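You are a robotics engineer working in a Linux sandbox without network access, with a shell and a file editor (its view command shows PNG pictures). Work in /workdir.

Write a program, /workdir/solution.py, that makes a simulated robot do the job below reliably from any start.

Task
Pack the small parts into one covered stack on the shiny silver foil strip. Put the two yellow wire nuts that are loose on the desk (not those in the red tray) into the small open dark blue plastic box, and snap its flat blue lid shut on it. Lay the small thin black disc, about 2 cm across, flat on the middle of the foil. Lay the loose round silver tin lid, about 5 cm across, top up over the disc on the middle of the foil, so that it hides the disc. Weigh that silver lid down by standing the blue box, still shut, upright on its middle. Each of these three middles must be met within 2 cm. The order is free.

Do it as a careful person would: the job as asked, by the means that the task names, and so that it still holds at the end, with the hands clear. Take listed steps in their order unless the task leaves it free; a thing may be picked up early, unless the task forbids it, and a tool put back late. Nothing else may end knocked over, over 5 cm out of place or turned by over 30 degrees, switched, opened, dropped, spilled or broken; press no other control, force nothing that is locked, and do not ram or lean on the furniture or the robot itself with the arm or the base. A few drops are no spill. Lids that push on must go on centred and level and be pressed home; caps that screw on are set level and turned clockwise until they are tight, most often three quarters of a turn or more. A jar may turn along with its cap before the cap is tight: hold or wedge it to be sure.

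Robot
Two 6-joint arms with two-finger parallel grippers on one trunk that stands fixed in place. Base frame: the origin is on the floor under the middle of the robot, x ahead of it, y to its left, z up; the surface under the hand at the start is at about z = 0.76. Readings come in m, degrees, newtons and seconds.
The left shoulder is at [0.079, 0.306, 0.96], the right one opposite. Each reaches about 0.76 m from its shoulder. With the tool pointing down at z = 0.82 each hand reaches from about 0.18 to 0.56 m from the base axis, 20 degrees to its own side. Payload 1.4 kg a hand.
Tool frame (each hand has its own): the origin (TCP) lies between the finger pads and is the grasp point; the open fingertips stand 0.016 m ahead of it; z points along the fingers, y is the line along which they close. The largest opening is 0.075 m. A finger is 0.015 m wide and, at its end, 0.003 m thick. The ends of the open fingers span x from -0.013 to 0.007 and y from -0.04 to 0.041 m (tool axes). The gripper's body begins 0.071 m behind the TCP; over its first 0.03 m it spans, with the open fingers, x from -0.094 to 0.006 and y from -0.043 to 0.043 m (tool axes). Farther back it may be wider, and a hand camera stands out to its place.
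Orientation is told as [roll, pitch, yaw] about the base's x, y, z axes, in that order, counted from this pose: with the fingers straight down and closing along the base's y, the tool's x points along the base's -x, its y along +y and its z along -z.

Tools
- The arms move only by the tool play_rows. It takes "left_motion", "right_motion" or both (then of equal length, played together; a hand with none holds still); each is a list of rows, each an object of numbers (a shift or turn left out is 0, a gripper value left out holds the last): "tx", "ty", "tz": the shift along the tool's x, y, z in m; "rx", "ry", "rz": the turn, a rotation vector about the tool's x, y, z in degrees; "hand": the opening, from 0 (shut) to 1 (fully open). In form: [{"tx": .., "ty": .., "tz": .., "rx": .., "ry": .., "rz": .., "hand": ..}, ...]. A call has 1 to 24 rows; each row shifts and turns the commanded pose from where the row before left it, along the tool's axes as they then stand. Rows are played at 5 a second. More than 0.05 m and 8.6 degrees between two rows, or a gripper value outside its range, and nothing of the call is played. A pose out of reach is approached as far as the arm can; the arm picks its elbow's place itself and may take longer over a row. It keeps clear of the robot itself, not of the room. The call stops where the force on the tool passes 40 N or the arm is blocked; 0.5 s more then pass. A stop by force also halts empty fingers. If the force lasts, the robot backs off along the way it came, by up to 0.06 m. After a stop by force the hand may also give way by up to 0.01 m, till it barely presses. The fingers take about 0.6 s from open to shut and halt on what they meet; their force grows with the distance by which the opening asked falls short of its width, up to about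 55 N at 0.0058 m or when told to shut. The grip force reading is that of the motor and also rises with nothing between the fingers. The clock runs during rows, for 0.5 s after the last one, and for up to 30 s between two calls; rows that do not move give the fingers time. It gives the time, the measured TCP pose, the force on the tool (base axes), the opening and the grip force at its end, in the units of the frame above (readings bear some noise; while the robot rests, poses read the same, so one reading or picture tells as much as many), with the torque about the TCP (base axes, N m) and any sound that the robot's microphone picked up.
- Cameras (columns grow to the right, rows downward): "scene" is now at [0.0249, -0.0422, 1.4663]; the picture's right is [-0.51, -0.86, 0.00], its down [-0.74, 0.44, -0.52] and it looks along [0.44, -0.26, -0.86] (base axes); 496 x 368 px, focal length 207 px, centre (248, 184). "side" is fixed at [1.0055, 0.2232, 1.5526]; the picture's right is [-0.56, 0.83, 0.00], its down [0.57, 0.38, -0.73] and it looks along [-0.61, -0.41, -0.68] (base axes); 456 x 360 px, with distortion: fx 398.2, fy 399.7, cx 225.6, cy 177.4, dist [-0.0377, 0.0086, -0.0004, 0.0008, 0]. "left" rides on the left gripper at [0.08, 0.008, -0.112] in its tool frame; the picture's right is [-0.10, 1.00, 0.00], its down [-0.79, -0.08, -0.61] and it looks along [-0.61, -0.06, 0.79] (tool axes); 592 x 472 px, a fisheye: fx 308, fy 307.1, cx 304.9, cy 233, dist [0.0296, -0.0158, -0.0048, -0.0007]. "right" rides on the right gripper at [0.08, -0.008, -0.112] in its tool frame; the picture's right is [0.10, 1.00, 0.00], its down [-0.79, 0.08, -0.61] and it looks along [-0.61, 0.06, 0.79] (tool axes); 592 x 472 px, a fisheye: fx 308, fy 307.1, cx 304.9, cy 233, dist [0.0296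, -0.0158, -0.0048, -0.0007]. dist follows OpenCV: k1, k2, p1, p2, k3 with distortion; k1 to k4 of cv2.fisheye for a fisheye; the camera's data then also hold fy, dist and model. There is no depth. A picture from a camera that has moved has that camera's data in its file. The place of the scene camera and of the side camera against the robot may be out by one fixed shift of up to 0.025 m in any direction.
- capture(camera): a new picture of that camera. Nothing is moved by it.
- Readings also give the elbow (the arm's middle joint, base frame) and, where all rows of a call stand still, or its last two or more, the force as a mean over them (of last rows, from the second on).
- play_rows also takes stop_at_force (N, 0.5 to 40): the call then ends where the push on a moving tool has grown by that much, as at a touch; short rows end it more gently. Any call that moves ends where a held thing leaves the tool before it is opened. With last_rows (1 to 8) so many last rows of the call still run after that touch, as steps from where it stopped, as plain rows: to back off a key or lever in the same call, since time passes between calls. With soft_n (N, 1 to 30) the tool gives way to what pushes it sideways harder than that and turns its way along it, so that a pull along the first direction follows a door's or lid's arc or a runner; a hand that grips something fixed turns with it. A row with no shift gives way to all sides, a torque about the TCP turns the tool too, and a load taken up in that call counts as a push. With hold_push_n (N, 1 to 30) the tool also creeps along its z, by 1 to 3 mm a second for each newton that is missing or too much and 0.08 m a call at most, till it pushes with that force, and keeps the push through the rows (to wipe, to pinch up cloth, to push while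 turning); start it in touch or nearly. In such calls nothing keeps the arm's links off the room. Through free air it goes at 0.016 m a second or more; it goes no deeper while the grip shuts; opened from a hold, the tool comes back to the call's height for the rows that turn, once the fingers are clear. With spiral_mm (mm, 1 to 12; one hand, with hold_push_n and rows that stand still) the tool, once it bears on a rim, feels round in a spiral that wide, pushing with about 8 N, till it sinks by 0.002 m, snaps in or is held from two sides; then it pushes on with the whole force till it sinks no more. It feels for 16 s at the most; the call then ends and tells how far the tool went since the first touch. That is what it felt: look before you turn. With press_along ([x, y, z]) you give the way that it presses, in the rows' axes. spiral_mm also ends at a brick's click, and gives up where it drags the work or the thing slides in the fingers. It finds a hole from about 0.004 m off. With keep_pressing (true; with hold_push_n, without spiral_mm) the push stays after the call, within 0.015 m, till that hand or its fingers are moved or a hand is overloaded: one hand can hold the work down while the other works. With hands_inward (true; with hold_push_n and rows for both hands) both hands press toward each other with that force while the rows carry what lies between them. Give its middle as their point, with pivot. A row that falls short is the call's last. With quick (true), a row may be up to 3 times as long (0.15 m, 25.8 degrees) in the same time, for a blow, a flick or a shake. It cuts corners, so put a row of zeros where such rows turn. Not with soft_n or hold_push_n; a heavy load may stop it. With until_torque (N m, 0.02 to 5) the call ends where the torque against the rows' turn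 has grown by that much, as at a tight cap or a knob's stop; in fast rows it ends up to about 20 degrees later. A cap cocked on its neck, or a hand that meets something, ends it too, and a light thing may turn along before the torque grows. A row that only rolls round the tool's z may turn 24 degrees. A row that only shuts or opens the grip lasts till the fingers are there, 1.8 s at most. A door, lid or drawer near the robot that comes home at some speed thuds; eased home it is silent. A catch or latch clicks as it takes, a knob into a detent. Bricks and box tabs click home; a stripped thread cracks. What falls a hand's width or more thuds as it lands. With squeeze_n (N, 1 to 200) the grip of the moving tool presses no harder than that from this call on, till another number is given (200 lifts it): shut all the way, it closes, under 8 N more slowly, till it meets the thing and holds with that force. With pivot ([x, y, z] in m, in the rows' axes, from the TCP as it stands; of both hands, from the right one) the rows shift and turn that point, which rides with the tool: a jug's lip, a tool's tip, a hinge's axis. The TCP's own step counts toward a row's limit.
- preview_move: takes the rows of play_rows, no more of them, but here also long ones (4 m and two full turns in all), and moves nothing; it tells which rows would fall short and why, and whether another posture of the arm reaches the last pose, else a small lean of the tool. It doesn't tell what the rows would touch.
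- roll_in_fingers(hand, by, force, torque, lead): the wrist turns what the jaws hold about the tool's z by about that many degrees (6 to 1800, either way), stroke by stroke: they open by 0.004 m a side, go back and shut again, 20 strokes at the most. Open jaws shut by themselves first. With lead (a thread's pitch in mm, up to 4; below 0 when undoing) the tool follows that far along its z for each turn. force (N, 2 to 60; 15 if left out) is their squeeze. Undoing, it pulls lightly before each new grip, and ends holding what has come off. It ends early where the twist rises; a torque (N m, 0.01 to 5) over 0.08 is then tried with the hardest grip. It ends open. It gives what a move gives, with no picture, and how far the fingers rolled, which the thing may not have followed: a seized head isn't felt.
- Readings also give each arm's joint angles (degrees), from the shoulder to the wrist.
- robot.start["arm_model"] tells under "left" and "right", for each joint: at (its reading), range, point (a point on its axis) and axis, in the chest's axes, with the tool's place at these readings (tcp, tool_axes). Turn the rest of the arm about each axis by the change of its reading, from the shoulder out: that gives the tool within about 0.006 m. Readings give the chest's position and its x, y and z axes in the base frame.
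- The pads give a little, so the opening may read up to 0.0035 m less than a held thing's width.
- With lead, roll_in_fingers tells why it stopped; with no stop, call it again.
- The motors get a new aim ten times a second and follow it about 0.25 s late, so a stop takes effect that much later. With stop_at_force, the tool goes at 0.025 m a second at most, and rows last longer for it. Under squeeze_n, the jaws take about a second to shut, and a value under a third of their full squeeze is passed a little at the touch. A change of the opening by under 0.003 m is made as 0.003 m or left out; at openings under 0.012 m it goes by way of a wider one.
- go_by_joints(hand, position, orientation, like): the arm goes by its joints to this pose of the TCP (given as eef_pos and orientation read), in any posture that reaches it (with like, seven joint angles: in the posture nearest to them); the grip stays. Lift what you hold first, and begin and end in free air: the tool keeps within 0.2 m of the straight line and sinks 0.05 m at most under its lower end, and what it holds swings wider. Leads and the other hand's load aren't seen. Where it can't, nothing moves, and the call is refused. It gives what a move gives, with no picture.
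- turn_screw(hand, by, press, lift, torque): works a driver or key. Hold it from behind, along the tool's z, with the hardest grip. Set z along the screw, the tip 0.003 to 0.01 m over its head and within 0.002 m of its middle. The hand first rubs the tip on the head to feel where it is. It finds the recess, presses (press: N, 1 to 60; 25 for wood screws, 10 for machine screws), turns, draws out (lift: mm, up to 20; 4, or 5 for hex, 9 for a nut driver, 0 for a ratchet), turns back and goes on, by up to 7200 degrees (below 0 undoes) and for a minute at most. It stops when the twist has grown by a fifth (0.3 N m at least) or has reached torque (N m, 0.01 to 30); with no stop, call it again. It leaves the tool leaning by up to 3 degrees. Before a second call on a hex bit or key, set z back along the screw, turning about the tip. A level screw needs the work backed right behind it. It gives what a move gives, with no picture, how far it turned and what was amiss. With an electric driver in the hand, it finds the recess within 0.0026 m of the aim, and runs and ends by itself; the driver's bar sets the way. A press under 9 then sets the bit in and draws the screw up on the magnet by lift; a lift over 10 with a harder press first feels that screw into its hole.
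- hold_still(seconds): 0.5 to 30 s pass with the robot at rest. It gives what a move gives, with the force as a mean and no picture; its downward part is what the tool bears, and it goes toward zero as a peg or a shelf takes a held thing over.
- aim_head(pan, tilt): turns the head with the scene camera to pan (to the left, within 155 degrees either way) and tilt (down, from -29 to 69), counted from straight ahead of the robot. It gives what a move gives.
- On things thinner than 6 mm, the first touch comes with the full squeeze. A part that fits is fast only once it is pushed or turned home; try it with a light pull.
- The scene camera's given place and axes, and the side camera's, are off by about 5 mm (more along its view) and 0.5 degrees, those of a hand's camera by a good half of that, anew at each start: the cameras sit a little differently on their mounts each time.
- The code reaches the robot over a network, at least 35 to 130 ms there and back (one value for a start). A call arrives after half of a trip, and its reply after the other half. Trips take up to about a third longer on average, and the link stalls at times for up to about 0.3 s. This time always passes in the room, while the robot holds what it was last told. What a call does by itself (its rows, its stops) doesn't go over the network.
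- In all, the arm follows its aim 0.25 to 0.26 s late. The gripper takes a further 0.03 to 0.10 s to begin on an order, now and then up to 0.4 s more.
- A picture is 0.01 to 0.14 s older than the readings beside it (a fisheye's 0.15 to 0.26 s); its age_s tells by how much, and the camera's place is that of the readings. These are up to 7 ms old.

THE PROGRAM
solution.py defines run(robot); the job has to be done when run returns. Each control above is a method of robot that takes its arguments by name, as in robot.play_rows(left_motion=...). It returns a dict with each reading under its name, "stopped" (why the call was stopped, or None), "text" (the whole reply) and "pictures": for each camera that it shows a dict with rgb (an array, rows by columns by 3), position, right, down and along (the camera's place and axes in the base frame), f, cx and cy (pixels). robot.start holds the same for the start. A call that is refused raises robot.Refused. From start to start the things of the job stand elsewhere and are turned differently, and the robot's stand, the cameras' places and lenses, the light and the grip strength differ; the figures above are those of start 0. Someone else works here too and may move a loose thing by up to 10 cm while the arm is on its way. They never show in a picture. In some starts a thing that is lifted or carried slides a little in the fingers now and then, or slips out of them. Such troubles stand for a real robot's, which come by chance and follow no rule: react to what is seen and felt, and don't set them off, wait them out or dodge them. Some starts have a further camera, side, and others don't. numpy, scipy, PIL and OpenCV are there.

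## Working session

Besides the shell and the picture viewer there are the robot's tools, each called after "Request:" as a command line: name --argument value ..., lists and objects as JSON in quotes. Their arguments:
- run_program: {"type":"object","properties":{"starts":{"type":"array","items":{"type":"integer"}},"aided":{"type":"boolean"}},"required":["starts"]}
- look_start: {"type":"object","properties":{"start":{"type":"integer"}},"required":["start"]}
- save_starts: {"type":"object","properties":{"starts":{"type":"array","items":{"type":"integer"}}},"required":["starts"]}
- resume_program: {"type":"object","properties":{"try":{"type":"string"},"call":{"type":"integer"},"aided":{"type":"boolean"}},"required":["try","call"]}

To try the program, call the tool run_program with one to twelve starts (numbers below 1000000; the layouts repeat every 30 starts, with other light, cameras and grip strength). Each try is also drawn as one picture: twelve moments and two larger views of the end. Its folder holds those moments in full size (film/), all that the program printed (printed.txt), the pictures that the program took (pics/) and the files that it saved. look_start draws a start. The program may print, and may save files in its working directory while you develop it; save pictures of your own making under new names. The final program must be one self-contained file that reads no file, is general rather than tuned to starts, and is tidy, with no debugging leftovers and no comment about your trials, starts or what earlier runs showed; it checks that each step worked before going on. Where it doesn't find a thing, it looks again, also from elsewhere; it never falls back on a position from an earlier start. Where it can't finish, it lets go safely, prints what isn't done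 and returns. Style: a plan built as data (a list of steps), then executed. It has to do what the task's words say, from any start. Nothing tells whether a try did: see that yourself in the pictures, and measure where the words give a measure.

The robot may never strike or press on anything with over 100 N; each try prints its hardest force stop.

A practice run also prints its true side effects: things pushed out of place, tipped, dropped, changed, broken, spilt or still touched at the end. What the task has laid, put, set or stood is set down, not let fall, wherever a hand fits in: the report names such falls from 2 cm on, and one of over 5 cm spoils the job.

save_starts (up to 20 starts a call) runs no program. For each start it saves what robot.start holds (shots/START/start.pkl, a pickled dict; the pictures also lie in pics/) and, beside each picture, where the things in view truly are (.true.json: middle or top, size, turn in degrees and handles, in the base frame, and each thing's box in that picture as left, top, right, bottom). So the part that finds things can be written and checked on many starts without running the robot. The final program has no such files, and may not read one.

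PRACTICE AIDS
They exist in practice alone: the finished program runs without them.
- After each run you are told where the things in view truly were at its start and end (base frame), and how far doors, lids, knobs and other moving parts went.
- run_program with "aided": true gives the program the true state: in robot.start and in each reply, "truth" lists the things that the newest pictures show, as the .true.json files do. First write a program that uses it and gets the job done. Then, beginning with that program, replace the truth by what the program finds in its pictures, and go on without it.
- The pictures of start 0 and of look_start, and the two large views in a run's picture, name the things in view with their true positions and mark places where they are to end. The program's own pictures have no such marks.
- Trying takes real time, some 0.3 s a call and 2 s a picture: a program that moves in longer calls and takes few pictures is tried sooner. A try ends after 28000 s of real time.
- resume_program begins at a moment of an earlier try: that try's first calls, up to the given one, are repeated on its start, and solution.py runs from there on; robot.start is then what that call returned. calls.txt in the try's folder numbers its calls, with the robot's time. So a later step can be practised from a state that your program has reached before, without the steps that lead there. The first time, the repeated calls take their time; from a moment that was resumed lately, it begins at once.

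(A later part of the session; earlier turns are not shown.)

```bash
cd /workdir; cat src/70_plan.py src/80_work.py
```

```text
# ---------------------------------------------------------------- choosing hand poses

LEANS = np.radians([0, 12, -12, 24, -24, 36, -36])
YAWS = np.radians(np.arange(-180, 181, 15))
HOVER = DESK + 0.06                            # empty fingers travel no lower than this
CLEARANCE = 0.012


@dataclass(eq=False)
class Stance:
    """A pose for taking or leaving a thing, the opening for it, and what it costs."""
    aim: np.ndarray
    opening: float
    cost: float = 0.0
    entry: np.ndarray = None       # an aim to pass on the way down, where that is not straight


def arm_cost(arm, aim):
    """How awkward it is for the arm to come down to this aim; infinite if it cannot."""
    roll = abs(aim[3] - arm.bearing(aim))
    ease = min(arm.ease(aim), arm.ease(raised(aim, 0.05))) if roll < 120 * DEG else -1
    if ease < 4 * DEG:
        return np.inf
    return 2 * max(0, 1 - ease / (15 * DEG)) + abs(aim[4]) / (15 * DEG) + roll / (180 * DEG) + arm.reluctance(aim)


def ranked(arm, stances, relief):
    """The stances that will do, the best first, once the arm's ease and the hand's room are counted in."""
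    for stance in stances:
        stance.cost += arm_cost(arm, stance.aim)
        if stance.cost < np.inf:
            stance.cost += relief.crowding(apply(tool_pose(stance.aim), hand_points(stance.opening)))
    return sorted((stance for stance in stances if stance.cost < 40), key=lambda stance: stance.cost)


def grasps(thing):
    """The ways of taking a thing, grouped by how it then lies in the hand: (span, stances)."""
    shape, yaw = thing.shape, yaw_of(thing.pose)
    half_turns = np.arange(-2, 3) * np.pi
    ways = [(shape.width, YAWS if shape.round else yaw + half_turns, 0.0)]
    if not shape.round and shape is not FALLEN_NUT:
        ways.append((shape.length, yaw + np.pi / 2 + half_turns, 1.0))
    for (span, yaws, cost), lean in itertools.product(ways, LEANS):
        z = thing.pose[2, 3] + shape.grip + 0.006 * abs(np.sin(lean))
        yield span, [Stance(np.r_[thing.place, z, yaw, lean], min(span + 0.02, MAX_OPENING), cost) for yaw in yaws]


def releases(hold, target, yaws):
    """The stances that leave the held thing level with the middle of its underside at target."""
    stances = []
    for yaw in yaws:
        aim = np.r_[0, 0, 0, yaw, hold.level_lean()]
        aim[:3] = target - (tool_pose(aim) @ hold.pose)[:3, 3]
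        stances.append(Stance(aim, min(hold.span + 0.008, MAX_OPENING)))
    return stances


def lowest_way(arm, goal, lowest):
    """Aims that lead to above the goal, keeping as low as `lowest` lets them. They swerve where
    that pays, and lean the hand where the arm could not follow otherwise."""
    change = goal - arm.aim
    count = int(max(np.linalg.norm(change[:2]) / 0.018, np.linalg.norm(change[3:]) / (5 * DEG))) + 2
    parts, steps = np.linspace(0, 1, count)[:, None], np.arange(count)
    aside = heading(np.arctan2(change[1], change[0]) + np.pi / 2) * min(np.linalg.norm(change[:2]), 0.2)
    slopes = 0.012 * np.maximum(np.abs(steps - steps[:, None]) - 1, 0)
    end = np.maximum(lowest(goal), goal)
    for lean in LEANS:
        ways = []
        for swerve in (0, 0.25, -0.25, 0.5, -0.5):
            aims = arm.aim + parts * change + [0, 0, 0, 0, lean]
            aims[:, :2] += swerve * np.sin(np.pi * parts) * aside
            aims = np.array([lowest(aim) for aim in aims])
            aims[[0, -1], 2] = np.maximum(aims[[0, -1], 2], [arm.aim[2] - 0.012, goal[2]])
            aims[:, 2] = (aims[:, 2] - slopes).max(1)
            ways.append((aims[:, 2].mean() + 0.012 * abs(swerve), [*aims, end]))
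        for _, aims in sorted(ways, key=lambda way: way[0]):
            if all(arm.ease(aim) > 0 for aim in aims):
                return aims
    arm.shunned.append(goal)
    raise Setback(f"the {arm.side} arm has no way there")

# ---------------------------------------------------------------- looking and handling

# The right hand's aims for a look over the desk, with the angles in degrees; the left hand mirrors
# them. The first three share one orientation, which the calibration starts from.
SURVEY = [(0.27, -0.12, 0.90, 0, 0), (0.34, -0.15, 0.95, 0, 0), (0.28, -0.20, 0.95, 0, 0),
          (0.235, -0.04, 0.93, 0, 0), (0.37, 0.02, 0.92, 35, 12), (0.31, -0.02, 0.89, 90, 0),
          (0.33, -0.12, 0.89, -50, 0), (0.46, -0.10, 0.92, 10, 28), (0.29, -0.18, 0.88, 0, -20),
          (0.33, -0.30, 0.90, 80, 0), (0.30, -0.36, 0.93, -20, 0)]
PARKED = (0.27, -0.40, 0.96, 0, 0)


def mirrored(arm, entry):
    return np.array(entry) * [1, -arm.sign, 1, -arm.sign * DEG, DEG]


class Worker:
    """Moves one arm at a time through the scene; the other one waits at its side."""

    def __init__(self, robot, things):
        self.robot, self.scene = robot, Scene(things)
        self.arms = [Arm(robot, side) for side in ("right", "left")]
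        self.calibration = Calibration(self.arms)
        self.views = {}                # each arm's latest
        self.busy = None

    # -- moving

    def passage(self, arm):
        """A function that brings an aim off the plate and as low as the hand may pass. A load is
        carried low, unless something stands in an unknown place."""
        relief, hold = self.scene.relief(), self.scene.hold
        load = [hold.solid()] if hold else []
        hanging = np.concatenate([finger_points(arm.width, 0.01)] + load)
        points = np.concatenate([hand_points(arm.width)] + load)
        least = DESK if hold and not self.scene.missing() else HOVER

        def lowest(aim):
            aim = off_plate(aim, hanging)
            placed = apply(tool_pose(aim), points)
            return raised(aim, max(relief.depth(placed, 0.014) + CLEARANCE, least - placed[:, 2].min()))
        return lowest

    def travel(self, arm, goal):
        """Rise, go across, and stop as low over the goal as is safe."""
        self.engage(arm)
        way = lowest_way(arm, goal, self.passage(arm))
        if way[0][2] > arm.aim[2] + 0.002:
            arm.move(raised(arm.aim, 0.002), way[0], pace=0.012)
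        arm.move(*way[1:], pace=0.025)

    def engage(self, arm):
        if self.busy not in (None, arm):
            self.travel(self.busy, mirrored(self.busy, PARKED))
        self.busy = arm

    def open_to(self, arm, opening):
        if abs(arm.width - opening) > 0.003:
            arm.grip(opening)

    # -- looking

    def picture(self, arm):
        arm.rest()
        self.views[arm] = View(arm, self.robot.capture(camera=arm.side)["pictures"][arm.side])
        return self.views[arm]

    def look(self, arm):
        view = self.picture(arm)
        self.calibration.add(view)
        if self.scene.hold:
            self.scene.update_hold(view)
        self.scene.update(view)
        return view

    def begin(self):
        """Calibrate both arms on the desk's grain, and find the things and the clutter."""
        for arm in self.arms:
            arm.move(mirrored(arm, PARKED))
        for arm in self.arms:
            views = []
            for entry in SURVEY:
                arm.move(mirrored(arm, entry))
                views.append(self.picture(arm))
            arm.move(mirrored(arm, PARKED))
            self.calibration.begin_arm(views)
        self.calibration.join_arms()
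        self.calibration.anchor_to_plate()
        for arm in self.arms:
            arm.aim = arm.present_aim()
        self.take_stock(self.calibration.views)

    def take_stock(self, views):
        for thing in self.scene.things:
            if not thing.known:
                self.scene.search(thing, views)
        self.scene.map_clutter(views)
        for view in views:
            view.forget_colours()

    def survey_again(self):
        if self.scene.hold:
            self.put_away()
        views = []
        for arm in self.arms:
            self.open_to(arm, MAX_OPENING)
            for entry in SURVEY:
                self.travel(arm, mirrored(arm, entry))
                views.append(self.look(arm))
        self.take_stock(views)

    def vantage(self, arm, thing, near, tried=(), steep=0.0):
        """The stance, like `near` but unlike those tried, from which the thing shows best.
        `steep` is the worth of having the camera straight above it."""
        lowest, options = self.passage(arm), []
        for swing, ahead, lean in itertools.product(np.radians([0, 30, -30, 60, -60, 90, -90]),
                                                    (0, 0.03, 0.055, 0.08, 0.11), {near[4], 0.0, 24 * DEG}):
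            aim = lowest(np.r_[thing.place + ahead * heading(near[3] + swing), DESK, near[3] + swing, lean])
            eye = (tool_pose(aim) @ arm.mount)[:2, 3]
            cost = (abs(swing) / (30 * DEG) + abs(lean - near[4]) / (12 * DEG) + ahead / 0.1 + (aim[2] - DESK) / 0.05
                    + steep * np.linalg.norm(eye - thing.place) / 0.03 + arm.reluctance(aim)
                    + sum(4 * max(0, 1 - abs(aim[3] - other[3]) / (55 * DEG)) for other in tried))
            options.append(Stance(aim, arm.width, cost))
        best = Stance(None, arm.width, np.inf)
        for option in sorted(options, key=lambda option: option.cost):
            if option.cost < best.cost and arm.ease(option.aim) > 2 * DEG:
                share = self.scene.in_sight(self.views[arm].foreseen(option.aim), thing)
                option.cost += 15 * max(0, 0.95 - share) + 3 * (arm.ease(raised(option.aim, 0.05)) < 0)
                best = min(best, option, key=lambda stance: stance.cost)
        return best

    def look_at(self, arm, thing, near, steep=0.0):
        """Get a close picture of the thing, trying other sides if need be."""
        tried = []
        while thing.known and len(tried) < 3:
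            aim = self.vantage(arm, thing, near, tried, steep).aim
            if aim is None:
                break
            tried.append(aim)
            self.travel(arm, aim)
            view = self.look(arm)
            if thing.seen_in is view:
                return view
        thing.known = False
        raise Setback(f"the {thing.name} is not where it was")

    def arm_for(self, place):
        """The arm to look at this place with: the one that is loaded, or else the nearer one."""
        if self.scene.hold:
            return self.busy
        return min(self.arms, key=lambda arm: np.linalg.norm(place - arm.points[0, :2]) - 0.06 * (arm is self.busy))

    def search_around(self, thing):
        """Look for the thing from several sides of where it was last."""
        arm, views = self.arm_for(thing.place), []
        if not self.scene.hold:
            self.open_to(arm, MAX_OPENING)
        middle = np.r_[max(thing.place[0], 0.22), thing.place[1]]
        for swing, ahead in ((0, 0.03), (55, 0.02), (-55, 0.02), (0, 0.09), (0, -0.04)):
            yaw = arm.bearing(middle) / 2 + swing * DEG
            aims = (np.r_[middle + ahead * heading(yaw) - back * heading(arm.bearing(middle)), DESK + 0.11, yaw, lean]
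                    for back, lean in itertools.product((0, 0.05, 0.1), np.radians([0, 15, 30])))
            aim = next((aim for aim in aims if arm.ease(aim) > 4 * DEG), None)
            if aim is not None:
                self.travel(arm, aim)
                views.append(self.look(arm))
            if len(views) > 2 and self.scene.search(thing, views):
                break
        return thing.known

    def locate(self, thing):
        thing.searches += 1
        if thing.pose is None or not self.search_around(thing):
            self.survey_again()
            self.scene.suppose_hidden(thing)

    # -- handling

    def plan(self, thing, placing):
        """The arm and the grasp that serve best for both taking and placing, or None."""
        here, there = self.scene.relief(*self.scene.pile(thing)), self.scene.relief(thing, *placing.touches())
        options = []
        for arm in self.arms:
            for span, stances in grasps(thing):
                for grasp in ranked(arm, stances, here)[:1]:
                    hold = Hold(arm, thing, np.linalg.inv(tool_pose(grasp.aim)) @ thing.pose, span)
                    for release in ranked(arm, placing.stances(hold), there)[:1]:
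                        options.append((grasp.cost + release.cost - 0.3 * (arm is self.busy), hold, grasp, release))
        for _, hold, grasp, release in sorted(options, key=lambda option: option[0]):
            self.engage(hold.arm)
            self.open_to(hold.arm, grasp.opening)
            if hold.arm.may_reach(grasp.aim) and hold.arm.may_reach(release.aim):
                return hold, grasp
        return None

    def lower(self, arm, aim, pace=0.012):
        """Come down gently to the aim; a hand that stays well above it has met something."""
        steps = [raised(aim, height) for height in (0.008, 0.003) if aim[2] + height < arm.aim[2]]
        arm.move(*steps, aim, pace=pace)
        for _ in range(3):
            if -0.006 < arm.miss()[2] < -0.0013 or np.linalg.norm(arm.miss()[:2]) > 0.002:
                arm.move(aim, aim)
        if arm.miss()[2] < -0.005:
            arm.shunned.append(aim)
            raise Setback("the hand has met something on its way down")

    def withdraw(self, arm):
        if arm.astray:
            arm.shunned.append(arm.aim)
            arm.regain_command()
        clear = self.passage(arm)(arm.aim)
        if clear[2] > arm.aim[2] + 0.005:
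            arm.move(raised(arm.aim, 0.003), clear, pace=0.012)

    def pick(self, hold, grasp):
        arm, thing = hold.arm, hold.thing
        planned = thing.pose
        self.look_at(arm, thing, grasp.aim)
        if apart(thing.pose, planned) > 0.005:
            raise Setback(f"the {thing.name} has moved")
        aim = np.r_[thing.place, grasp.aim[2:]]
        aim[3] += wrap(yaw_of(thing.pose) - yaw_of(planned), np.pi)
        arm.shunned.append(aim)        # should the thing come to lie here again, another grasp is better
        self.travel(arm, aim)
        self.lower(arm, aim)
        arm.grip(0, squeeze_n=thing.shape.squeeze)
        if abs(arm.width - hold.span) > 0.006:
            arm.grip(grasp.opening)
            thing.known = False
            raise Setback(f"the fingers missed the {thing.name}")
        askew = wrap(yaw_of(thing.pose) - arm.present_aim()[3], np.pi / 2)     # the fingers have turned it square
        hold.pose = np.linalg.inv(arm.tool()) @ thing.pose @ standing(0, 0, -askew, 0)
        hold.pose[1, 3] = 0
        self.scene.hold = hold

    def best_release(self, placing):
        hold = self.scene.hold
        for release in ranked(hold.arm, placing.stances(hold), self.scene.relief(*placing.touches()))[:8]:
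            if hold.arm.may_reach(release.aim):
                return release
        raise Setback(f"the {hold.thing.name} cannot be brought to its place")

    def let_go(self, opening):
        hold, arm = self.scene.hold, self.scene.hold.arm
        self.check_grip()
        pose = arm.tool() @ hold.pose
        arm.grip(opening)
        self.scene.hold = None
        thing = hold.thing
        thing.pose = standing(*pose[:2, 3], yaw_of(pose), self.scene.support(thing, thing.shape, pose))

    def set_down(self, release):
        arm = self.scene.hold.arm
        try:
            self.lower(arm, raised(release.aim, -0.001), pace=0.005)
        except Setback:
            if np.linalg.norm(arm.miss()) > 0.012:     # or else it is a load that has slid and lands early
                raise
        self.let_go(release.opening)
        self.withdraw(arm)

    def check_grip(self):
        if self.scene.hold.lost():
            raise Setback(f"the {self.scene.hold.thing.name} has slipped out")

    def carry(self, thing, placing):
        """Take the thing, unless it is in the hand already, and place it; False if no arm can do both."""
        if not self.scene.hold:
            choice = self.plan(thing, placing)
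            if not choice:
                return False
            self.pick(*choice)
        self.scene.hold.placings += 1
        placing.place(self, self.scene.hold)
        return True

    def free_spot(self, thing, near):
        """The bare place on the desk nearest to `near` with room for this thing and the hand."""
        relief = self.scene.relief(thing)
        room = ring(*[thing.shape.length + 0.03] * 2, thing.shape.length / 2 + 0.015, DESK)
        room = np.concatenate([room * [part, part, 1] for part in (0.2, 0.6, 1)])
        for spot in sorted(self.calibration.proven_desk(), key=lambda spot: np.linalg.norm(spot - near)):
            if relief.depth(room + [*spot, 0], 0.014) < 0.001:
                return spot
        raise Setback(f"there is no free place for the {thing.name}")

    def put_away(self):
        """Set down what the hand holds on a free place nearby."""
        hold = self.scene.hold
        OnDesk(self.free_spot(hold.thing, hold.arm.aim[:2])).place(self, hold)

    def recover(self):
        """Bring the hand back into free air, and take note of a lost load."""
        hold = self.scene.hold
        if self.busy:
            self.withdraw(self.busy)
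        if hold and hold.lost():
            hold.thing.pose = standing(*(hold.arm.tool() @ hold.pose)[:2, 3])
            hold.thing.known, self.scene.hold = False, None

    def put_straight_down(self):
        """Lower what the hand holds onto whatever lies below it."""
        hold, aim = self.scene.hold, self.scene.hold.arm.aim
        gap = -self.scene.relief().depth(apply(tool_pose(aim), hold.solid()), 0.002)
        self.set_down(Stance(raised(aim, -gap), hold.span + 0.008))

    def stand_down(self, unload):
        """Let go of any load in this way, and take the hands clear."""
        if self.scene.hold:
            unload(self)
        self.engage(None)
```

```bash
cd /workdir; cat src/85_place.py src/60_scene.py
```

```text
# ---------------------------------------------------------------- ways of placing

class OnDesk:
    """Set a thing down on a bare spot."""

    def __init__(self, spot):
        self.spot = spot

    def touches(self):
        return []

    def stances(self, hold):
        return releases(hold, np.r_[self.spot, DESK], YAWS)

    def place(self, worker, hold):
        release = worker.best_release(self)
        worker.travel(hold.arm, release.aim)
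        worker.set_down(release)


class OnTop:
    """Set a thing down on the middle of another one."""
    TOLERANCE = 0.01
    LIMIT = 0.017                             # only beyond this is a pile taken apart again

    def __init__(self, scene, base):
        self.scene, self.base = scene, base

    def touches(self):
        return self.scene.pile(self.base)

    def level(self):
        return self.base.top

    def target(self):
        return np.r_[self.base.place, self.level()]

    def stances(self, hold):
        return releases(hold, self.target(), YAWS)

    def approach(self, worker, hold):
        """Take a fresh look at the base, and bring the load over it."""
        worker.look_at(hold.arm, self.base, worker.best_release(self).aim)
        release = worker.best_release(self)
        worker.travel(hold.arm, release.aim if release.entry is None else release.entry)
        worker.check_grip()
        return release

    def place(self, worker, hold):
        release = self.approach(worker, hold)
        worker.set_down(release)
        worker.look_at(hold.arm, hold.thing, release.aim)

    def locate(self, worker, thing):
        worker.locate(thing)

    def done(self, thing):
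        if thing not in self.scene.exposed() or not self.base.known:
            return False
        covered = any(other.top > thing.top for other in self.scene.pile(thing))
        return (apart(thing.pose, self.base.pose) < (self.LIMIT if covered else self.TOLERANCE)
                and abs(thing.pose[2, 3] - self.level()) < 0.004)


class Over(OnTop):
    """Set a hollow lid down so that it hides another thing, on the middle of what that lies on."""
    PLAY = 0.004                              # how far off the hidden thing's middle it may be aimed

    def level(self):
        return self.base.pose[2, 3]

    def ground(self):
        return min(self.scene.pile(self.base), key=lambda thing: thing.top)

    def target(self):
        offset = self.ground().place - self.base.place
        return super().target() + np.r_[offset, 0] * self.PLAY / max(np.linalg.norm(offset), self.PLAY)

    def done(self, thing):
        return super().done(thing) and apart(thing.pose, self.ground().pose) < self.LIMIT


class SnapOn(OnTop):
    """Press a lid onto its box until it snaps."""

    def stances(self, hold):
        askew = yaw_of(tool_pose([0, 0, 0, 0, hold.level_lean()]) @ hold.pose)
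        yaws = wrap(yaw_of(self.base.pose) - askew, np.pi) + np.array([-np.pi, 0, np.pi])
        return releases(hold, self.target(), yaws)

    def place(self, worker, hold):
        arm, box = hold.arm, self.base
        release = self.approach(worker, hold)
        self.seat(arm, release.aim)
        if not self.press(arm):
            raise Setback(f"the {hold.thing.name} did not snap shut")
        box.shape, box.shapes, hold.thing.cover = SHUT_BOX, (SHUT_BOX,), box
        worker.let_go(release.opening)
        worker.withdraw(arm)
        worker.look_at(arm, box, release.aim)

    def seat(self, arm, aim):
        """Lay the lid on the rim, again and again until it lies true."""
        for _ in range(6):
            arm.move(raised(aim, 0.005), raised(aim, 0.004), pace=0.012)
            arm.move(raised(aim, 0.001), aim)
            if np.linalg.norm(arm.miss()[:2]) < 0.0008:
                break
            aim = raised(aim, max(0, -arm.miss()[2] - 0.002))      # a lid that has slid meets the rim early

    def press(self, arm):
        snapped = False
        for force in (8, 16, 24):
            arm.push_down(force)
            snapped = "snap" in str(arm.reply.get("heard"))
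            if snapped:
                break
        arm.push_down(1)
        return snapped

    def done(self, thing):
        return thing.cover is self.base


class Inside(OnTop):
    """Lower a nut into the open box, as deep as the fingers go, and leave it at a free end."""
    ROOM = np.array([[0.056, 0.025],          # of the box's opening, less a margin that is wider
                     [0.056, 0.020]])         # where the fingers' wedge stands across it and could jam
    FLOOR = 0.004
    OPENING = 0.0122
    FALL = 0.016                              # the fingers go no deeper than leaves the nut this far to drop

    def contents(self):
        return [thing for thing in self.scene.things if thing.cover is self.base]

    def stances(self, hold):
        box, stances = self.base, []
        taken = np.mean([thing.pose[0, 3] for thing in self.contents()] or [0])
        for quarter, lean in itertools.product(range(-4, 5), LEANS):
            tool, room = tool_pose([0, 0, 0, quarter * np.pi / 2, lean]), self.ROOM[quarter % 2]
            load = apply(tool, hold.solid())
            points = np.r_[apply(tool, finger_points(self.OPENING, 0.001)), load]
            enough = box.shape.height - self.FLOOR + load[:, 2].min() - self.FALL
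            for depth in np.arange(enough, 0.003, -0.001):
                sunk = points[points[:, 2] < depth, :2]
                low, high = -room / 2 - sunk.min(0), room / 2 - sunk.max(0)
                if (low <= high).all():
                    along = max(np.clip([-0.016, 0.016], low[0], high[0]), key=lambda x: abs(x - taken))
                    places = np.array([[along, (low[1] + high[1]) / 2, box.shape.height - depth],
                                       [along, 0, box.shape.height]])
                    aim, entry = (np.r_[place, yaw_of(box.pose) + quarter * np.pi / 2, lean]
                                  for place in apply(box.pose, places))
                    cost = (enough - depth + max(0, 0.016 - abs(along - taken))) / 0.002
                    stances.append(Stance(aim, self.OPENING, cost, entry))
                    break
        return stances

    def place(self, worker, hold):
        arm, nut = hold.arm, hold.thing
        release = self.approach(worker, hold)
        worker.lower(arm, raised(release.entry, -0.001))
        worker.lower(arm, release.aim)
        worker.let_go(release.opening)
        nut.known = False
        arm.grip(0)                           # shut fingers cannot catch on the walls
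        if arm.width > 0.004:
            arm.grip(release.opening)
        worker.withdraw(arm)
        if not self.find_inside(worker, arm, nut, release.aim):
            raise Setback(f"the {nut.name} does not show in the box")

    def find_inside(self, worker, arm, nut, near):
        """Look down into the box and count the nuts: one to each yellow patch, two to a large one."""
        box, cell = self.base, 0.0005
        view = worker.look_at(arm, box, near, steep=3.0)
        places = at_height(np.mgrid[-0.03:0.03:cell, -0.013:0.013:cell].transpose(1, 2, 0), 0.012)
        yellow = sample(view.masks["warm"], view.project(apply(box.pose, places)), cv2.INTER_NEAREST)
        areas = cv2.connectedComponentsWithStats(yellow)[2][1:, cv2.CC_STAT_AREA] * cell ** 2
        if (areas > 25e-6).sum() + (areas > 220e-6).sum() > len(self.contents()):
            nut.known, nut.cover = True, box
            nut.pose = standing(*places[yellow > 0, :2].mean(0), 0, self.FLOOR)
        return nut.known

    def locate(self, worker, nut):
        """A nut that went missing near the box may have dropped into it."""
        box = self.base
        if nut.pose is not None and box.known and apart(nut.pose, box.pose) < 0.05:
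            arm = worker.arm_for(box.place)
            yaw = arm.bearing(box.place) + wrap(yaw_of(box.pose) - arm.bearing(box.place), np.pi)
            if self.find_inside(worker, arm, nut, np.r_[box.pose[:3, 3], yaw, 0]):
                return
        worker.locate(nut)

    def done(self, thing):
        return thing.cover is self.base

# ---------------------------------------------------------------- the scene

CONVINCING = 0.55                              # the score from which a sighting is believed
RELIEF_STEP = 2                                # map cells to one cell of the height map
CLUTTER_LEVELS = [0.14, 0.11, 0.09, 0.07, 0.055, 0.045, 0.035, 0.025, 0.018, 0.012, 0.007, 0.003]


@dataclass(eq=False)
class Thing:
    name: str
    shapes: tuple                  # the ways in which it may lie
    shape: Shape = None
    pose: np.ndarray = None        # where it was last seen or left
    known: bool = False            # it has not been missed there since
    seen_in: View = None
    cover: "Thing" = None          # what it is inside of, or part of
    searches: int = 0              # how often it has been sought in vain

    @property
    def place(self):
        return self.pose[:2, 3]

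    @property
    def top(self):
        return self.pose[2, 3] + (0.001 if self.shape is FOIL else self.shape.height)

    def solid(self):
        return apply(self.pose, self.shape.solid)

    def spans(self, pose):
        """Whether that pose's origin lies over or under this thing."""
        local = np.abs((np.linalg.inv(self.pose) @ pose)[:2, 3])
        return (local < [self.shape.length / 2, self.shape.width / 2]).all()


@dataclass(eq=False)
class Hold:
    """A thing between the fingers."""
    arm: Arm
    thing: Thing
    pose: np.ndarray               # in the tool's frame
    span: float                    # its width along the closing line
    placings: int = 0              # how often it has been tried to place it from this grip

    def solid(self):
        return apply(self.pose, self.thing.shape.solid)

    def lost(self):
        return self.arm.width < self.span - 0.007

    def level_lean(self):
        """The lean of the hand at which the thing is level."""
        return np.arctan2(-self.pose[0, 2], -self.pose[2, 2])


def relief_cells(points):
    cells = np.round((points[..., :2] - MAP_ORIGIN) / (RELIEF_STEP * CELL)).astype(int)
    return np.clip(cells, 0, np.array(MAP_SHAPE) // RELIEF_STEP - 1)


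class Relief:
    """The heights of everything on the desk, to keep the hand clear of; `soft` things may be brushed."""

    def __init__(self, clutter, things, soft=()):
        heights = clutter.copy()
        for thing in things:
            footprint = np.zeros_like(heights)
            corners = cv2.convexHull(relief_cells(thing.solid())[:, ::-1].astype(np.int32))
            cv2.fillConvexPoly(footprint, corners, thing.solid()[:, 2].max() - DESK)
            heights = np.maximum(heights, footprint)
        self.heights, self.grown = heights, {}
        self.soft = Relief(np.zeros_like(clutter), soft) if soft else None

    def depth(self, points, margin):
        """How deep these points reach into the relief, with all in it grown sideways by the margin."""
        if margin not in self.grown:
            self.grown[margin] = cv2.dilate(self.heights, disk(round(margin / (RELIEF_STEP * CELL))))
        return (DESK + self.grown[margin][tuple(relief_cells(points).T)] - points[:, 2]).max()

    def crowding(self, points):
        """A cost for standing close to things. The fingertips may reach in under the plate."""
        points = points[(points[:, 0] > PLATE_EDGE + 0.01) | (points[:, 2] > PLATE_BOTTOM)]
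        near, loose, wide = (max(self.depth(points, margin), 0) / 0.003 for margin in (0.002, 0.006, 0.014))
        brushing = self.soft is not None and self.soft.depth(points, 0.002) > 0.003
        return 10 * near + 4 * min(loose, 1) + min(wide, 1) + brushing


class Scene:
    """What is known of the things on the desk."""

    def __init__(self, things):
        self.things, self.hold, self.clutter = things, None, None

    def exposed(self, *but):
        held = self.hold and self.hold.thing
        return [thing for thing in self.things if thing.known and not thing.cover and thing not in (held, *but)]

    def missing(self):
        return [thing for thing in self.things if not thing.known and not thing.cover]

    def pile(self, thing):
        """The thing and those that lie under or on it."""
        return [other for other in self.exposed() if other.spans(thing.pose) or thing.spans(other.pose)]

    def relief(self, *but):
        return Relief(self.clutter, self.exposed(*but), [thing for thing in but if thing.shape is FOIL])

    def free_pixels(self, view, thing, top):
        """Where a thing with its top at this height is hidden neither by the robot nor by taller things."""
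        hidden = np.zeros_like(view.hidden)
        for other in self.exposed(thing):
            if other.top > top:
                view.paint(hidden, other.solid())
        if self.hold and self.hold.arm is view.arm and self.hold.thing is not thing:
            view.paint(hidden, apply(view.tool(), self.hold.solid()))
        return 1 - (view.hidden | cv2.dilate(hidden, disk(3)))

    def in_sight(self, view, thing):
        """The share of the thing's outline that this view should show well."""
        if view.slant(thing.place) > 1.5:
            return 0.0
        pixels = view.project(apply(thing.pose, outline(thing.shape, thing.pose, view.pose[:3, 3])))
        return marked(self.free_pixels(view, thing, thing.top), pixels).mean()

    def refit(self, view, thing, shape, pose, spread=None):
        top = Thing(thing.name, (), shape, pose).top
        return fit(view, self.free_pixels(view, thing, top), shape, pose, spread)

    def support(self, thing, shape, pose):
        """The height at which a thing of this shape would come to rest there."""
        under = [other.top for other in self.exposed(thing)
                 if other.spans(pose) and other.shape.length > shape.width / 2]
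        return DESK if shape is FOIL else max([DESK] + under)

    def plausible(self, view, thing, sighting):
        """A thing of the job rests on another one or has bare wood around it."""
        shape, pose = sighting.shape, sighting.pose
        support = self.support(thing, shape, pose)
        if abs(support - pose[2, 3]) > 0.004:
            return False
        if thing.pose is not None and self.clutter[tuple(relief_cells(pose[:3, 3]))] > 0.01:
            return False
        around = view.project(apply(pose, ring(shape.length + 0.02, shape.width + 0.02, 0.01, 0)))
        return support > DESK or marked(view.masks["wood"], around).mean() > 0.3

    def best_sighting(self, thing, views, shapes, guesses=()):
        """The place where these views agree best that the thing lies."""
        levels = [DESK]
        if thing.pose is not None:
            levels += [other.top for other in self.exposed(thing)
                       if other.top > DESK + 0.004 and apart(other.pose, thing.pose) < 0.1]
        options = []
        for shape, view in itertools.product(shapes, views):
            for pose in itertools.chain(guesses, *(candidates(view, shape, level) for level in levels)):
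                sighting = self.refit(view, thing, shape, pose)
                if sighting.score > 0.4 and self.plausible(view, thing, sighting):
                    options.append(sighting)
        tried, best = [], Sighting(None, None, 0.0)
        for option in sorted(options, key=lambda option: -option.score):
            if not any(option.shape is other.shape and np.abs(difference(option.pose, other.pose)[:3]).max() < 0.004
                       for other in tried):
                tried.append(option)
                best = max(best, self.poll(thing, option, views), key=lambda sighting: sighting.score)
        return best

    def places_on_foil(self, thing):
        """On the foil no colour sets the disc or the tin lid apart, so they are tried all over it."""
        grid = np.mgrid[-0.07:0.071:0.01, -0.02:0.021:0.01].reshape(2, -1).T
        return [foil.pose @ standing(x, y, 0, foil.top - DESK) for foil in self.exposed() for x, y in grid
                if foil.shape is FOIL and thing.shape in (DISC, TIN_LID) and apart(foil.pose, thing.pose) < 0.1]

    def search(self, thing, views):
        sighting = self.best_sighting(thing, views, thing.shapes, self.places_on_foil(thing))
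        if sighting.score > CONVINCING:
            thing.shape, thing.pose, thing.known, thing.searches = sighting.shape, sighting.pose, True, 0
        return thing.known

    def suppose_hidden(self, thing):
        """A disc that no longer shows anywhere on the desk lies under the tin lid."""
        for lid in self.exposed():
            if lid.shape is TIN_LID and thing.shape is DISC and not thing.known:
                thing.pose, thing.known = thing.pose if lid.spans(thing.pose) else lid.pose, True

    def poll(self, thing, option, views):
        """The sighting, judged and refined by all the views that should show it."""
        trial = Thing(thing.name, (), option.shape, option.pose)
        votes = [self.refit(view, thing, option.shape, option.pose) for view in views
                 if self.in_sight(view, trial) > 0.7]
        shift = np.median([difference(vote.pose, option.pose) for vote in votes + [option] if vote.score > 0.4], axis=0)
        pose = frame(turn(shift[3:]) @ option.pose[:3, :3], option.pose[:3, 3] + shift[:3])
        scores = [vote.score for vote in votes if apart(vote.pose, pose) < 0.003 + 2 * option.shape.slop]
        return Sighting(option.shape, pose, sum(scores) / len(votes) if len(scores) >= min(2, len(views)) else 0.0)

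    def map_clutter(self, views):
        """Carve the height of all else on the desk: a place is free where the ground shows through it."""
        size = tuple(side // RELIEF_STEP for side in MAP_SHAPE)
        ballots = []
        for view in views:
            mask = np.zeros_like(view.hidden)
            for thing in self.exposed():
                view.paint(mask, thing.solid())
            through = cv2.dilate(mask, disk(3)) | view.masks["ground"]
            ballots.append(np.float32(np.where(through, 1, -0.5) * (1 - view.hidden)))
        self.clutter = np.full(size, CLUTTER_LEVELS[0], np.float32)
        for level in CLUTTER_LEVELS[1:]:
            points = at_height(cell_places(8), DESK + level)
            votes = sum(sample(ballot, cv2.resize(view.project(points).astype(np.float32), size[::-1]))
                        for view, ballot in zip(views, ballots))
            self.clutter[votes > 0.9] = level if level > CLUTTER_LEVELS[-1] else 0
        self.clutter = np.maximum(self.clutter, cv2.dilate(self.clutter * (self.clutter > 0.03), disk(3)))
        self.clutter[:relief_cells(np.array([PLATE_EDGE, 0]))[0] + 1] = PLATE_TOP - DESK

    def update(self, view):
        """Follow the things that a new picture shows, and notice those that have moved or are gone,
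        unless a thing that is missing itself may still be hiding them."""
        for thing in sorted(self.exposed(), key=lambda thing: -thing.top):
            share = self.in_sight(view, thing)
            if share < 0.55:
                continue
            sighting = self.refit(view, thing, thing.shape, thing.pose)
            if sighting.score < 0.75:
                elsewhere = self.best_sighting(thing, [view], [thing.shape])
                if elsewhere.score > max(sighting.score + 0.1, 0.7) and apart(elsewhere.pose, thing.pose) < 0.13:
                    sighting = elsewhere
            if sighting.score > CONVINCING:
                thing.pose, thing.seen_in = sighting.pose, view
            elif sighting.score < 0.3 and share > 0.8 and view.slant(thing.place) < 1:
                thing.known = any(lost.pose is not None and lost.spans(thing.pose) for lost in self.missing())

    def update_hold(self, view):
        """Measure how the box or its lid sits between the fingers, where it may have slid down and tilted."""
        hold, tool, shape = self.hold, view.tool(), self.hold.thing.shape
        if shape not in (BOX_LID, OPEN_BOX, SHUT_BOX):
            return
        free = 1 - view.hidden * (shape is BOX_LID)       # the box stands out in front of the fingers
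        steady, slid = (fit(view, free, shape, tool @ hold.pose, spread, tool[:3, :3])
                        for spread in ([0.005, 0.0005, 0, 0, 0, 0.01], [0.002, 0.0005, 0.006, 0, 0.1, 0.01]))
        sighting = slid if slid.score > steady.score + 0.1 else steady
        if sighting.score > CONVINCING:
            hold.pose = np.linalg.inv(tool) @ sighting.pose
```

```bash
cd /workdir; cat src/50_things.py; cat dev/sum.sh; cat dev/n.sh
```

```text
# ---------------------------------------------------------------- finding things

def ring(length, width, corner, z):
    """A rectangle with round corners at height z; its long side lies along x."""
    angles = (np.arange(4)[:, None] + np.linspace(0, 1, 7)).ravel() * np.pi / 2
    signs = np.repeat([(1, 1), (-1, 1), (-1, -1), (1, -1)], 7, axis=0)
    return at_height(signs * [length / 2 - corner, width / 2 - corner] + corner * heading(angles).T, z)


def circle(diameter, z):
    return ring(diameter, diameter, diameter / 2, z)


@dataclass(eq=False)
class Shape:
    """What a thing looks like and how it is held. Its origin is the middle of its underside."""
    size: tuple            # length, width and height
    rings: list            # the outline of these is sought in pictures
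    colours: tuple         # the pixel masks that it shows in
    contrasts: list        # sums of red, green and blue, one of which is greater on it than around it
    round: bool = False
    slop: float = 0.0      # how far its real outline may stray from the drawn one
    grip: float = 0.0      # how high above its underside the fingertips take it
    squeeze: float = 15.0  # newtons

    def __post_init__(self):
        self.length, self.width, self.height = self.size
        self.points = np.concatenate(self.rings)
        corner = self.width / 2 if self.round else 0.003
        self.solid = np.concatenate([ring(self.length, self.width, corner, z) for z in (0, self.height)])


BLUISH, YELLOWISH, DARKER = [(-1, 0.3, 0.7)], [(0, 1, -1)], [(-0.2, -0.2, -0.2)]
NUT_RINGS = [circle(0.011, 0.001), circle(0.0075, 0.0165), circle(0.004, 0.0185)]
BOX_RINGS = [ring(0.0606, 0.0266, 0.004, 0), ring(0.0638, 0.0298, 0.0045, 0.03), ring(0.0638, 0.0298, 0.0045, 0.0423)]
LID_RINGS = [ring(0.065, 0.031, 0.006, 0.001), ring(0.0655, 0.0315, 0.006, 0.005)]
NUT = Shape((0.011, 0.011, 0.018), NUT_RINGS, ("yellow",), YELLOWISH, round=True, grip=0.010, squeeze=10)
FALLEN_NUT = Shape((0.018, 0.011, 0.011),
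                   [(part[:, [2, 1, 0]] - [0.0095, 0, 0]) @ turn([0, -6 * DEG, 0]) + [0, 0, 0.0046] for part in NUT_RINGS],
                   ("yellow",), YELLOWISH, grip=0.0015, squeeze=10)
OPEN_BOX = Shape((0.064, 0.030, 0.042), BOX_RINGS, ("blue", "plain"), BLUISH, grip=0.022)
SHUT_BOX = Shape((0.066, 0.032, 0.048), BOX_RINGS + [part + [0, 0, 0.042] for part in LID_RINGS], ("blue", "plain"),
                 BLUISH + DARKER, grip=0.024, squeeze=20)
BOX_LID = Shape((0.066, 0.032, 0.006), LID_RINGS, ("blue", "plain"), BLUISH, squeeze=20)
DISC = Shape((0.022, 0.022, 0.006), [circle(0.022, z) for z in (0, 0.006)], ("dark",),
             [(-1.1, 0, 0.8)] + DARKER, round=True, grip=0.001)
TIN_LID = Shape((0.051, 0.051, 0.010), [circle(0.0482, 0.010)], ("light",), [(0, 0, 1)] + DARKER,
                round=True, grip=0.001, squeeze=20)
FOIL = Shape((0.152, 0.044, 0.025), [ring(0.147, 0.038, 0.002, 0.007)], ("plain",), [(-0.8, 0.2, 1)], slop=0.003)


def standing(x, y, yaw=0.0, z=DESK):
    return frame(turn([0, 0, yaw]), [x, y, z])


def yaw_of(pose):
    return np.arctan2(pose[1, 0], pose[0, 0])


def outline(shape, pose, eye, count=72):
    """Points of the shape, in its own frame, spread evenly along its outline as seen from eye."""
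    rays = apply(pose, shape.points) - eye
    flat = rays[:, :2] / np.maximum(-rays[:, 2:], 1e-3)
    hull = cv2.convexHull(flat.astype(np.float32), returnPoints=False)[:, 0]
    hull = np.r_[hull, hull[0]]
    run = np.r_[0, np.cumsum(np.linalg.norm(np.diff(flat[hull], axis=0), axis=1))]
    steps = np.linspace(0, run[-1], count, endpoint=False)
    return np.stack([np.interp(steps, run, column) for column in shape.points[hull].T], 1)


@dataclass(eq=False)
class Sighting:
    shape: Shape
    pose: np.ndarray
    score: float           # from 0 to 1: how well the picture bears it out


def find_edges(view, shape, pose, reach):
    """The outline's points, their outward directions in the picture, the pixels of the edges
    found within `reach` pixels of them, and how clear these edges are."""
    points = outline(shape, pose, view.pose[:3, 3])
    pixels = view.project(apply(pose, points))
    along = np.roll(pixels, -1, 0) - np.roll(pixels, 1, 0)
    outward = along[:, ::-1] * [1, -1] / np.linalg.norm(along, axis=1, keepdims=True)
    outward *= np.sign((outward * (pixels - pixels.mean(0))).sum())
    offsets = np.arange(-reach - 1, reach + 1.1, 0.5)
    lines = sample(view.colour, pixels[:, None] + offsets[:, None] * outward[:, None]) / COLOUR_STEPS
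    fall = ((lines[:, :-4] - lines[:, 4:]) @ np.transpose(shape.contrasts)).max(2)
    best = (fall * np.exp(-0.5 * (offsets[2:-2] / reach) ** 2))[:, 1:-1].argmax(1) + 1
    before, peak, after = (fall[np.arange(len(fall)), best + i] for i in (-1, 0, 1))
    offset = offsets[best + 2] + np.clip(0.25 * (after - before) / np.maximum(2 * peak - before - after, 1e-6), -0.5, 0.5)
    clear = np.clip(peak / (0.15 * lines.mean((1, 2)) + 1), 0, 1)
    return points, outward, pixels + offset[:, None] * outward, clear


def fit(view, free, shape, start, spread=None, axes=np.eye(3)):
    """Move the shape from `start` until its outline lies on the picture's edges, where the mask
    `free` lets them show. `spread` says how far it may shift along and turn about `axes`; by
    default it slides on its support."""
    if spread is None:
        spread = [0.02, 0.02, 0, 0, 0, 0 if shape.round else 0.5]
    spread = np.asarray(spread)
    scale = view.focal[0] / np.linalg.norm(start[:3, 3] - view.pose[:3, 3])
    tolerance = 0.6 + scale * shape.slop

    def posed(change):
        change = change * spread
        return frame(turn(axes @ change[3:]) @ start[:3, :3], start[:3, 3] + axes @ change[:3])

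    change = np.zeros(6)
    for reach in (max(4, round(0.005 * scale)), 4, 3, 2.5, 2.5):
        points, outward, edges, clear = find_edges(view, shape, posed(change), reach + round(tolerance))
        shown = marked(free, view.project(apply(posed(change), points)))
        misses = [((view.project(apply(posed(change + step), points)) - edges) * outward).sum(1)
                  for step in np.r_[np.zeros((1, 6)), 1e-4 * np.eye(6)]]
        miss, slopes = misses[0], (np.array(misses[1:]) - misses[0]).T / 1e-4
        weights = shown * clear ** 2 / (max(tolerance, reach - 2.5) ** 2 + miss ** 2)
        change -= np.linalg.solve(slopes.T * weights @ slopes + np.eye(6), slopes.T @ (weights * miss) + change)
    pose = posed(change)
    pixels = view.project(apply(pose, points))
    inside = np.concatenate([pixels.mean(0) + part * (pixels - pixels.mean(0)) for part in (0.25, 0.5, 0.75)])
    inside = inside[marked(free, inside)]
    if shown.mean() < 0.5 or not len(inside):
        return Sighting(shape, pose, 0.0)
    edged = (clear * np.exp(-0.5 * (miss / (tolerance + 0.6)) ** 2))[shown].mean()
    filled = np.mean([marked(view.masks[name], inside).mean() for name in shape.colours])
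    return Sighting(shape, pose, edged * filled)


def patch_moments(polygon):
    """The middle and the covariance of a polygon's area."""
    m = cv2.moments((polygon[:, :2] * 1000).astype(np.float32))
    area = max(m["m00"], 1e-9)
    return (np.array([m["m10"], m["m01"]]) / area / 1000,
            np.array([[m["mu20"], m["mu11"]], [m["mu11"], m["mu02"]]]) / area / 1e6)


def candidates(view, shape, z):
    """Poses at which the shape would cover a patch of its colour."""
    eye, level = view.pose[:3, 3], z + shape.height / 2

    def drawn(pose):
        points = apply(pose, outline(shape, pose, eye, 32))
        return patch_moments(eye + (points - eye) * (level - eye[2]) / (points[:, 2:] - eye[2]))

    for name in shape.colours:
        mask = cv2.morphologyEx(view.showing(name), cv2.MORPH_OPEN, disk(1))
        mask = cv2.morphologyEx(cv2.morphologyEx(mask, cv2.MORPH_CLOSE, disk(2)), cv2.MORPH_OPEN, disk(2))
        for contour in cv2.findContours(mask, cv2.RETR_LIST, cv2.CHAIN_APPROX_NONE)[0]:
            middle, cover = patch_moments(view.on_plane(contour[:, 0], level))
            if len(contour) < 12 or view.slant(middle) > 1.6:
                continue
            if not 0.2 < np.trace(cover) / np.trace(drawn(standing(*middle, 0, z))[1]) < 3:
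                continue
            options = []
            for yaw in [0] if shape.round else np.arange(0, 180, 10) * DEG:
                centre, spread = drawn(standing(*middle, yaw, z))
                options.append((np.linalg.norm(spread - cover) / np.linalg.norm(spread), yaw, 2 * middle - centre))
            mismatch, yaw, place = min(options, key=lambda option: option[0])
            if mismatch < 0.65:
                yield standing(*place, yaw, z)
                if shape is FALLEN_NUT:
                    yield standing(*place, yaw + np.pi, z)


def apart(pose, other):
    return np.linalg.norm(pose[:2, 3] - other[:2, 3])


#!/bin/bash
# sum.sh NNN : one line of key figures a start
for d in /workdir/runs/$1_*; do f=$d/notes.txt
echo "== $(basename $d) $(tail -1 $f) | seats $(grep -c seated $f) $(grep 'push [1-9][0-9]* .*snap' $f | awk '{print "snap@"$3}') | blobs $(grep blobs $f | cut -d'[' -f2 | tr -d '\n') | plans $(grep PLAN $f | sed "s/.*PLAN //; s/first wire nut/n/; s/second wire nut/n/; s/blue lid/lid/; s/black disc/disc/; s/tin lid/tin/; s/blue box/box/; s/ Inside\| SnapOn\| OnTop\| Over//; s/ ('\(.\)[a-z]*'.*\]\[\([-0-9]*\) \([-0-9]*\)\]', [0-9.]*, \([0-9.]*\))/:\1\3(\4)/" | tr '\n' ' ')"
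grep "PRINT\|REFUSED\|Traceback\|!! play_rows [^N]" $f | cut -c1-150
done
#!/bin/bash
# n.sh RUN lo hi [all]: notes between two calls
f=$(ls -d /workdir/runs/$1*|head -1)/notes.txt
awk -v a=$2 -v b=$3 '$1+0>=a && $1+0<=b' $f | sed 's/ slack \[[^]]*\] \[[^]]*\]//; s/yNonetNone//; s/\.0t/t/g; s/wire //g; s/pill //; s/atic //; s/lens //' | if [ -n "$4" ]; then cat; else grep -v "truth\|mine"; fi | cut -c1-250
```

```bash
cd /workdir; cat src/40_calib.py; ls runs | tail -20; df -h /workdir | tail -1
```

```text
# ---------------------------------------------------------------- calibration

ERROR_SPREAD = np.r_[np.array([1, 0.7, 0.7, 3, 2.5, 3]) * DEG,
                     [0.005] * 3, np.array([0.3, 0.3, 0.1]) * DEG, [0.0025] * 3, [0.3 * DEG] * 3]
SLACK_SPREAD = np.r_[[0.0004] * 3, [0.08 * DEG] * 3]
PATCH = 18                                     # half the side of a patch of grain, in cells


@dataclass
class Link:
    """Patches of grain that two views share: their rays, and the weights of their misfit."""
    views: tuple
    rays: tuple
    weights: np.ndarray


def correlation_peak(scores):
    """The place of the best score from the middle, to a fraction of a cell, and its weight."""
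    i, j = np.unravel_index(scores.argmax(), scores.shape)
    if scores[i, j] < 0.6 or not (0 < i < len(scores) - 1 and 0 < j < len(scores) - 1):
        return None
    near = scores[i - 1:i + 2, j - 1:j + 2].astype(float)
    slope = np.array([near[2, 1] - near[0, 1], near[1, 2] - near[1, 0]]) / 2
    mixed = (near[2, 2] + near[0, 0] - near[2, 0] - near[0, 2]) / 4
    bend = -np.array([[near[2, 1] + near[0, 1] - 2 * near[1, 1], mixed],
                      [mixed, near[1, 2] + near[1, 0] - 2 * near[1, 1]]])
    if np.linalg.eigvalsh(bend)[0] < 5e-4:
        return None
    shift = np.array([i, j]) - len(scores) // 2 + np.linalg.solve(bend, slope)
    return shift, np.linalg.cholesky(bend / (1.03 - near[1, 1])).T


def link_views(first, second, reach):
    """Find the patches of one view in the other, up to `reach` cells from where expected."""
    outer = PATCH + reach
    shared = cv2.blur((first.bare * second.bare).astype(np.float32), (2 * PATCH, 2 * PATCH))
    places, shifts, weights = [], [], []
    for i, j in itertools.product(*(range(outer, size - outer, 26) for size in MAP_SHAPE)):
        if shared[i, j] > 0.9:
            peak = correlation_peak(cv2.matchTemplate(
                np.float32(second.grain[i - outer:i + outer + 1, j - outer:j + outer + 1]),
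                np.float32(first.grain[i - PATCH:i + PATCH + 1, j - PATCH:j + PATCH + 1]), cv2.TM_CCOEFF_NORMED))
            if peak:
                places.append(MAP_ORIGIN + CELL * np.array([i, j]))
                shifts.append(CELL * peak[0])
                weights.append(3 * peak[1] / CELL)
    if len(places) < 4:
        return None
    ends = np.array(places), np.array(places) + shifts
    rays = tuple(apply(np.linalg.inv(view.pose), at_height(end, DESK)) for view, end in zip((first, second), ends))
    return Link((first, second), rays, np.array(weights))


def ray_feet(view, rays):
    """Where these rays of a view meet the desk."""
    rays = rays @ view.pose[:3, :3].T
    return view.pose[:2, 3] + rays[:, :2] * (DESK - view.pose[2, 3]) / rays[:, 2:]


def foot_slopes(view, feet):
    """How the feet of a view's rays move with a shift and a turn of its camera."""
    rays = at_height(feet, DESK) - view.pose[:3, 3]
    by_shift = np.tile(np.eye(2, 3), (len(rays), 1, 1))
    by_shift[:, :, 2] = -rays[:, :2] / rays[:, 2:]
    return np.concatenate([by_shift, np.cross(rays[:, None], by_shift)], 2)


class Calibration:
    """Finds the arms' errors by making the desk's grain agree in all their pictures."""

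    def __init__(self, arms):
        self.arms, self.views, self.links, self.later = arms, [], [], []

    def partners(self, view, among, count):
        overlap = [int((view.bare[::8, ::8] & other.bare[::8, ::8]).sum()) for other in among]
        return [among[i] for i in np.argsort(overlap)[::-1][:count]]

    def connect(self, view, partners, reach):
        self.links = [link for link in self.links if link.views[0] is not view]
        self.links += filter(None, (link_views(view, other, reach) for other in partners))

    def solve(self, tolerances=(2, 1, 1)):
        """Robust least squares; each round forgives misfits up to its tolerance."""
        shared = 18 * len(self.arms)
        slots = {view: np.arange(6) + 6 * n for n, view in enumerate(self.views)}
        spread = np.r_[np.tile(ERROR_SPREAD, len(self.arms)), np.tile(SLACK_SPREAD, len(self.views))]
        for tolerance in tolerances:
            normal, slope = np.zeros((6 * len(slots),) * 2), np.zeros(6 * len(slots))
            for link in self.links:
                one, two = map(ray_feet, link.views, link.rays)
                by_one, by_two = (foot_slopes(view, (one + two) / 2) for view in link.views)
                misfit = np.einsum("nij,nj->ni", link.weights, one - two)
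                trust = 1 / np.sqrt(tolerance ** 2 + (misfit ** 2).sum(1, keepdims=True))
                rows = (link.weights @ np.concatenate([by_one, -by_two], 2) * trust[..., None]).reshape(-1, 12)
                where = np.concatenate([slots[view] for view in link.views])
                normal[np.ix_(where, where)] += rows.T @ rows
                slope[where] += rows.T @ (misfit * trust).ravel()
            chain = np.eye(len(slope), len(spread), shared)
            for view in self.views:
                first = 18 * self.arms.index(view.arm)
                chain[slots[view], first:first + 18] = view.sensitivity()
            values = np.concatenate([arm.errors - arm.expected_errors for arm in self.arms] + [v.slack for v in self.views])
            values -= np.linalg.solve(chain.T @ normal @ chain + np.diag(spread ** -2.0),
                                      chain.T @ slope + values / spread ** 2)
            for n, arm in enumerate(self.arms):
                arm.errors = values[18 * n:18 * n + 18] + arm.expected_errors
            for view in self.views:
                view.slack = values[shared + slots[view]]
                view.update_pose()

    def add(self, view):
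        """Take in a picture of an arm that is calibrated already; the last twelve are kept."""
        self.later.append(view)
        if len(self.later) > 12:
            oldest = self.later.pop(0)
            self.views.remove(oldest)
            self.links = [link for link in self.links if oldest not in link.views]
        view.lay_flat()
        self.connect(view, self.partners(view, self.views, 3), 5)
        self.views.append(view)
        self.solve()

    def begin_arm(self, views):
        """Calibrate one arm from its first pictures, taking them in one after the other."""
        self.views += views
        for count, view in enumerate(views[1:], 1):
            for stale in views[:count + 1] if count < 5 else [view]:
                stale.update_pose()
                stale.lay_flat()
            self.connect(view, self.partners(view, views[:count], 3), 14)
            self.solve((30, 15, 8, 4, 2, 1))
        self.relink(views, 6, (4, 2, 1))

    def mosaic(self, arm):
        views = [view for view in self.views if view.arm is arm]
        for view in views:
            view.lay_flat()
        return sum(view.grain for view in views) / np.maximum(sum(view.bare for view in views), 1)

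    def join_arms(self):
        """Bring the second arm's map of the grain into register with the first one's."""
        fixed, loose = (np.clip(self.mosaic(arm), -0.05, 0.05).astype(np.float32) for arm in self.arms)
        arm, margin, options = self.arms[1], 70, []
        pivot = (arm.points[0, :2] + arm.errors[6:8] - MAP_ORIGIN) / CELL
        padded = cv2.copyMakeBorder(fixed, *[margin] * 4, cv2.BORDER_CONSTANT)
        for angle in np.arange(-8, 8.1, 0.5):
            turned = cv2.warpAffine(loose, cv2.getRotationMatrix2D(pivot[::-1], angle, 1), MAP_SHAPE[::-1])
            scores = cv2.matchTemplate(padded, turned, cv2.TM_CCORR)
            options.append((scores.max(), angle, np.unravel_index(scores.argmax(), scores.shape)))
        _, angle, place = max(options)
        arm.errors[0] += angle * DEG * np.sign(arm.axes[0, 2])
        arm.errors[6:8] += (np.array(place) - margin) * CELL
        for view in self.views:
            view.update_pose()
        self.relink(self.views, 8, (8, 4, 2, 1))

    def anchor_to_plate(self):
        """Shift the whole map so that the plate's edge lies where it is known to be."""
        shift = PLATE_EDGE - min(self.views, key=lambda view: view.pose[0, 3]).plate_edge()
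        for arm in self.arms:
            arm.errors[6] += shift
            arm.expected_errors[6] += shift
        for view in self.views:
            view.update_pose()
            view.mask_robot()
        self.relink(self.views, 4, (2, 1, 1))

    def proven_desk(self):
        """The places whose grain several pairs of pictures have shown to lie on the desk."""
        cells = []
        for link in self.links:
            one, two = map(ray_feet, link.views, link.rays)
            cells.append(np.round(one[np.linalg.norm(one - two, axis=1) < 0.001] / 0.02))
        cells, counts = np.unique(np.concatenate(cells), axis=0, return_counts=True)
        return 0.02 * cells[counts >= 3]

    def relink(self, views, reach, tolerances):
        for view in views:
            view.lay_flat()
        for view in views:
            partners = []
            for arm in self.arms:
                partners += self.partners(view, [v for v in views if v.arm is arm and v is not view], 2)
            self.connect(view, partners, reach)
        self.solve(tolerances)

028_start0
029_start0
029_start11
029_start16
029_start23
029_start3
029_start7
030_start0
030_start11
030_start16
030_start23
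030_start27
030_start7
031_start14
031_start16
031_start19
031_start2
031_start25
031_start5
031_start9
/dev/vda        252G  8.5G   73G  11% /
```

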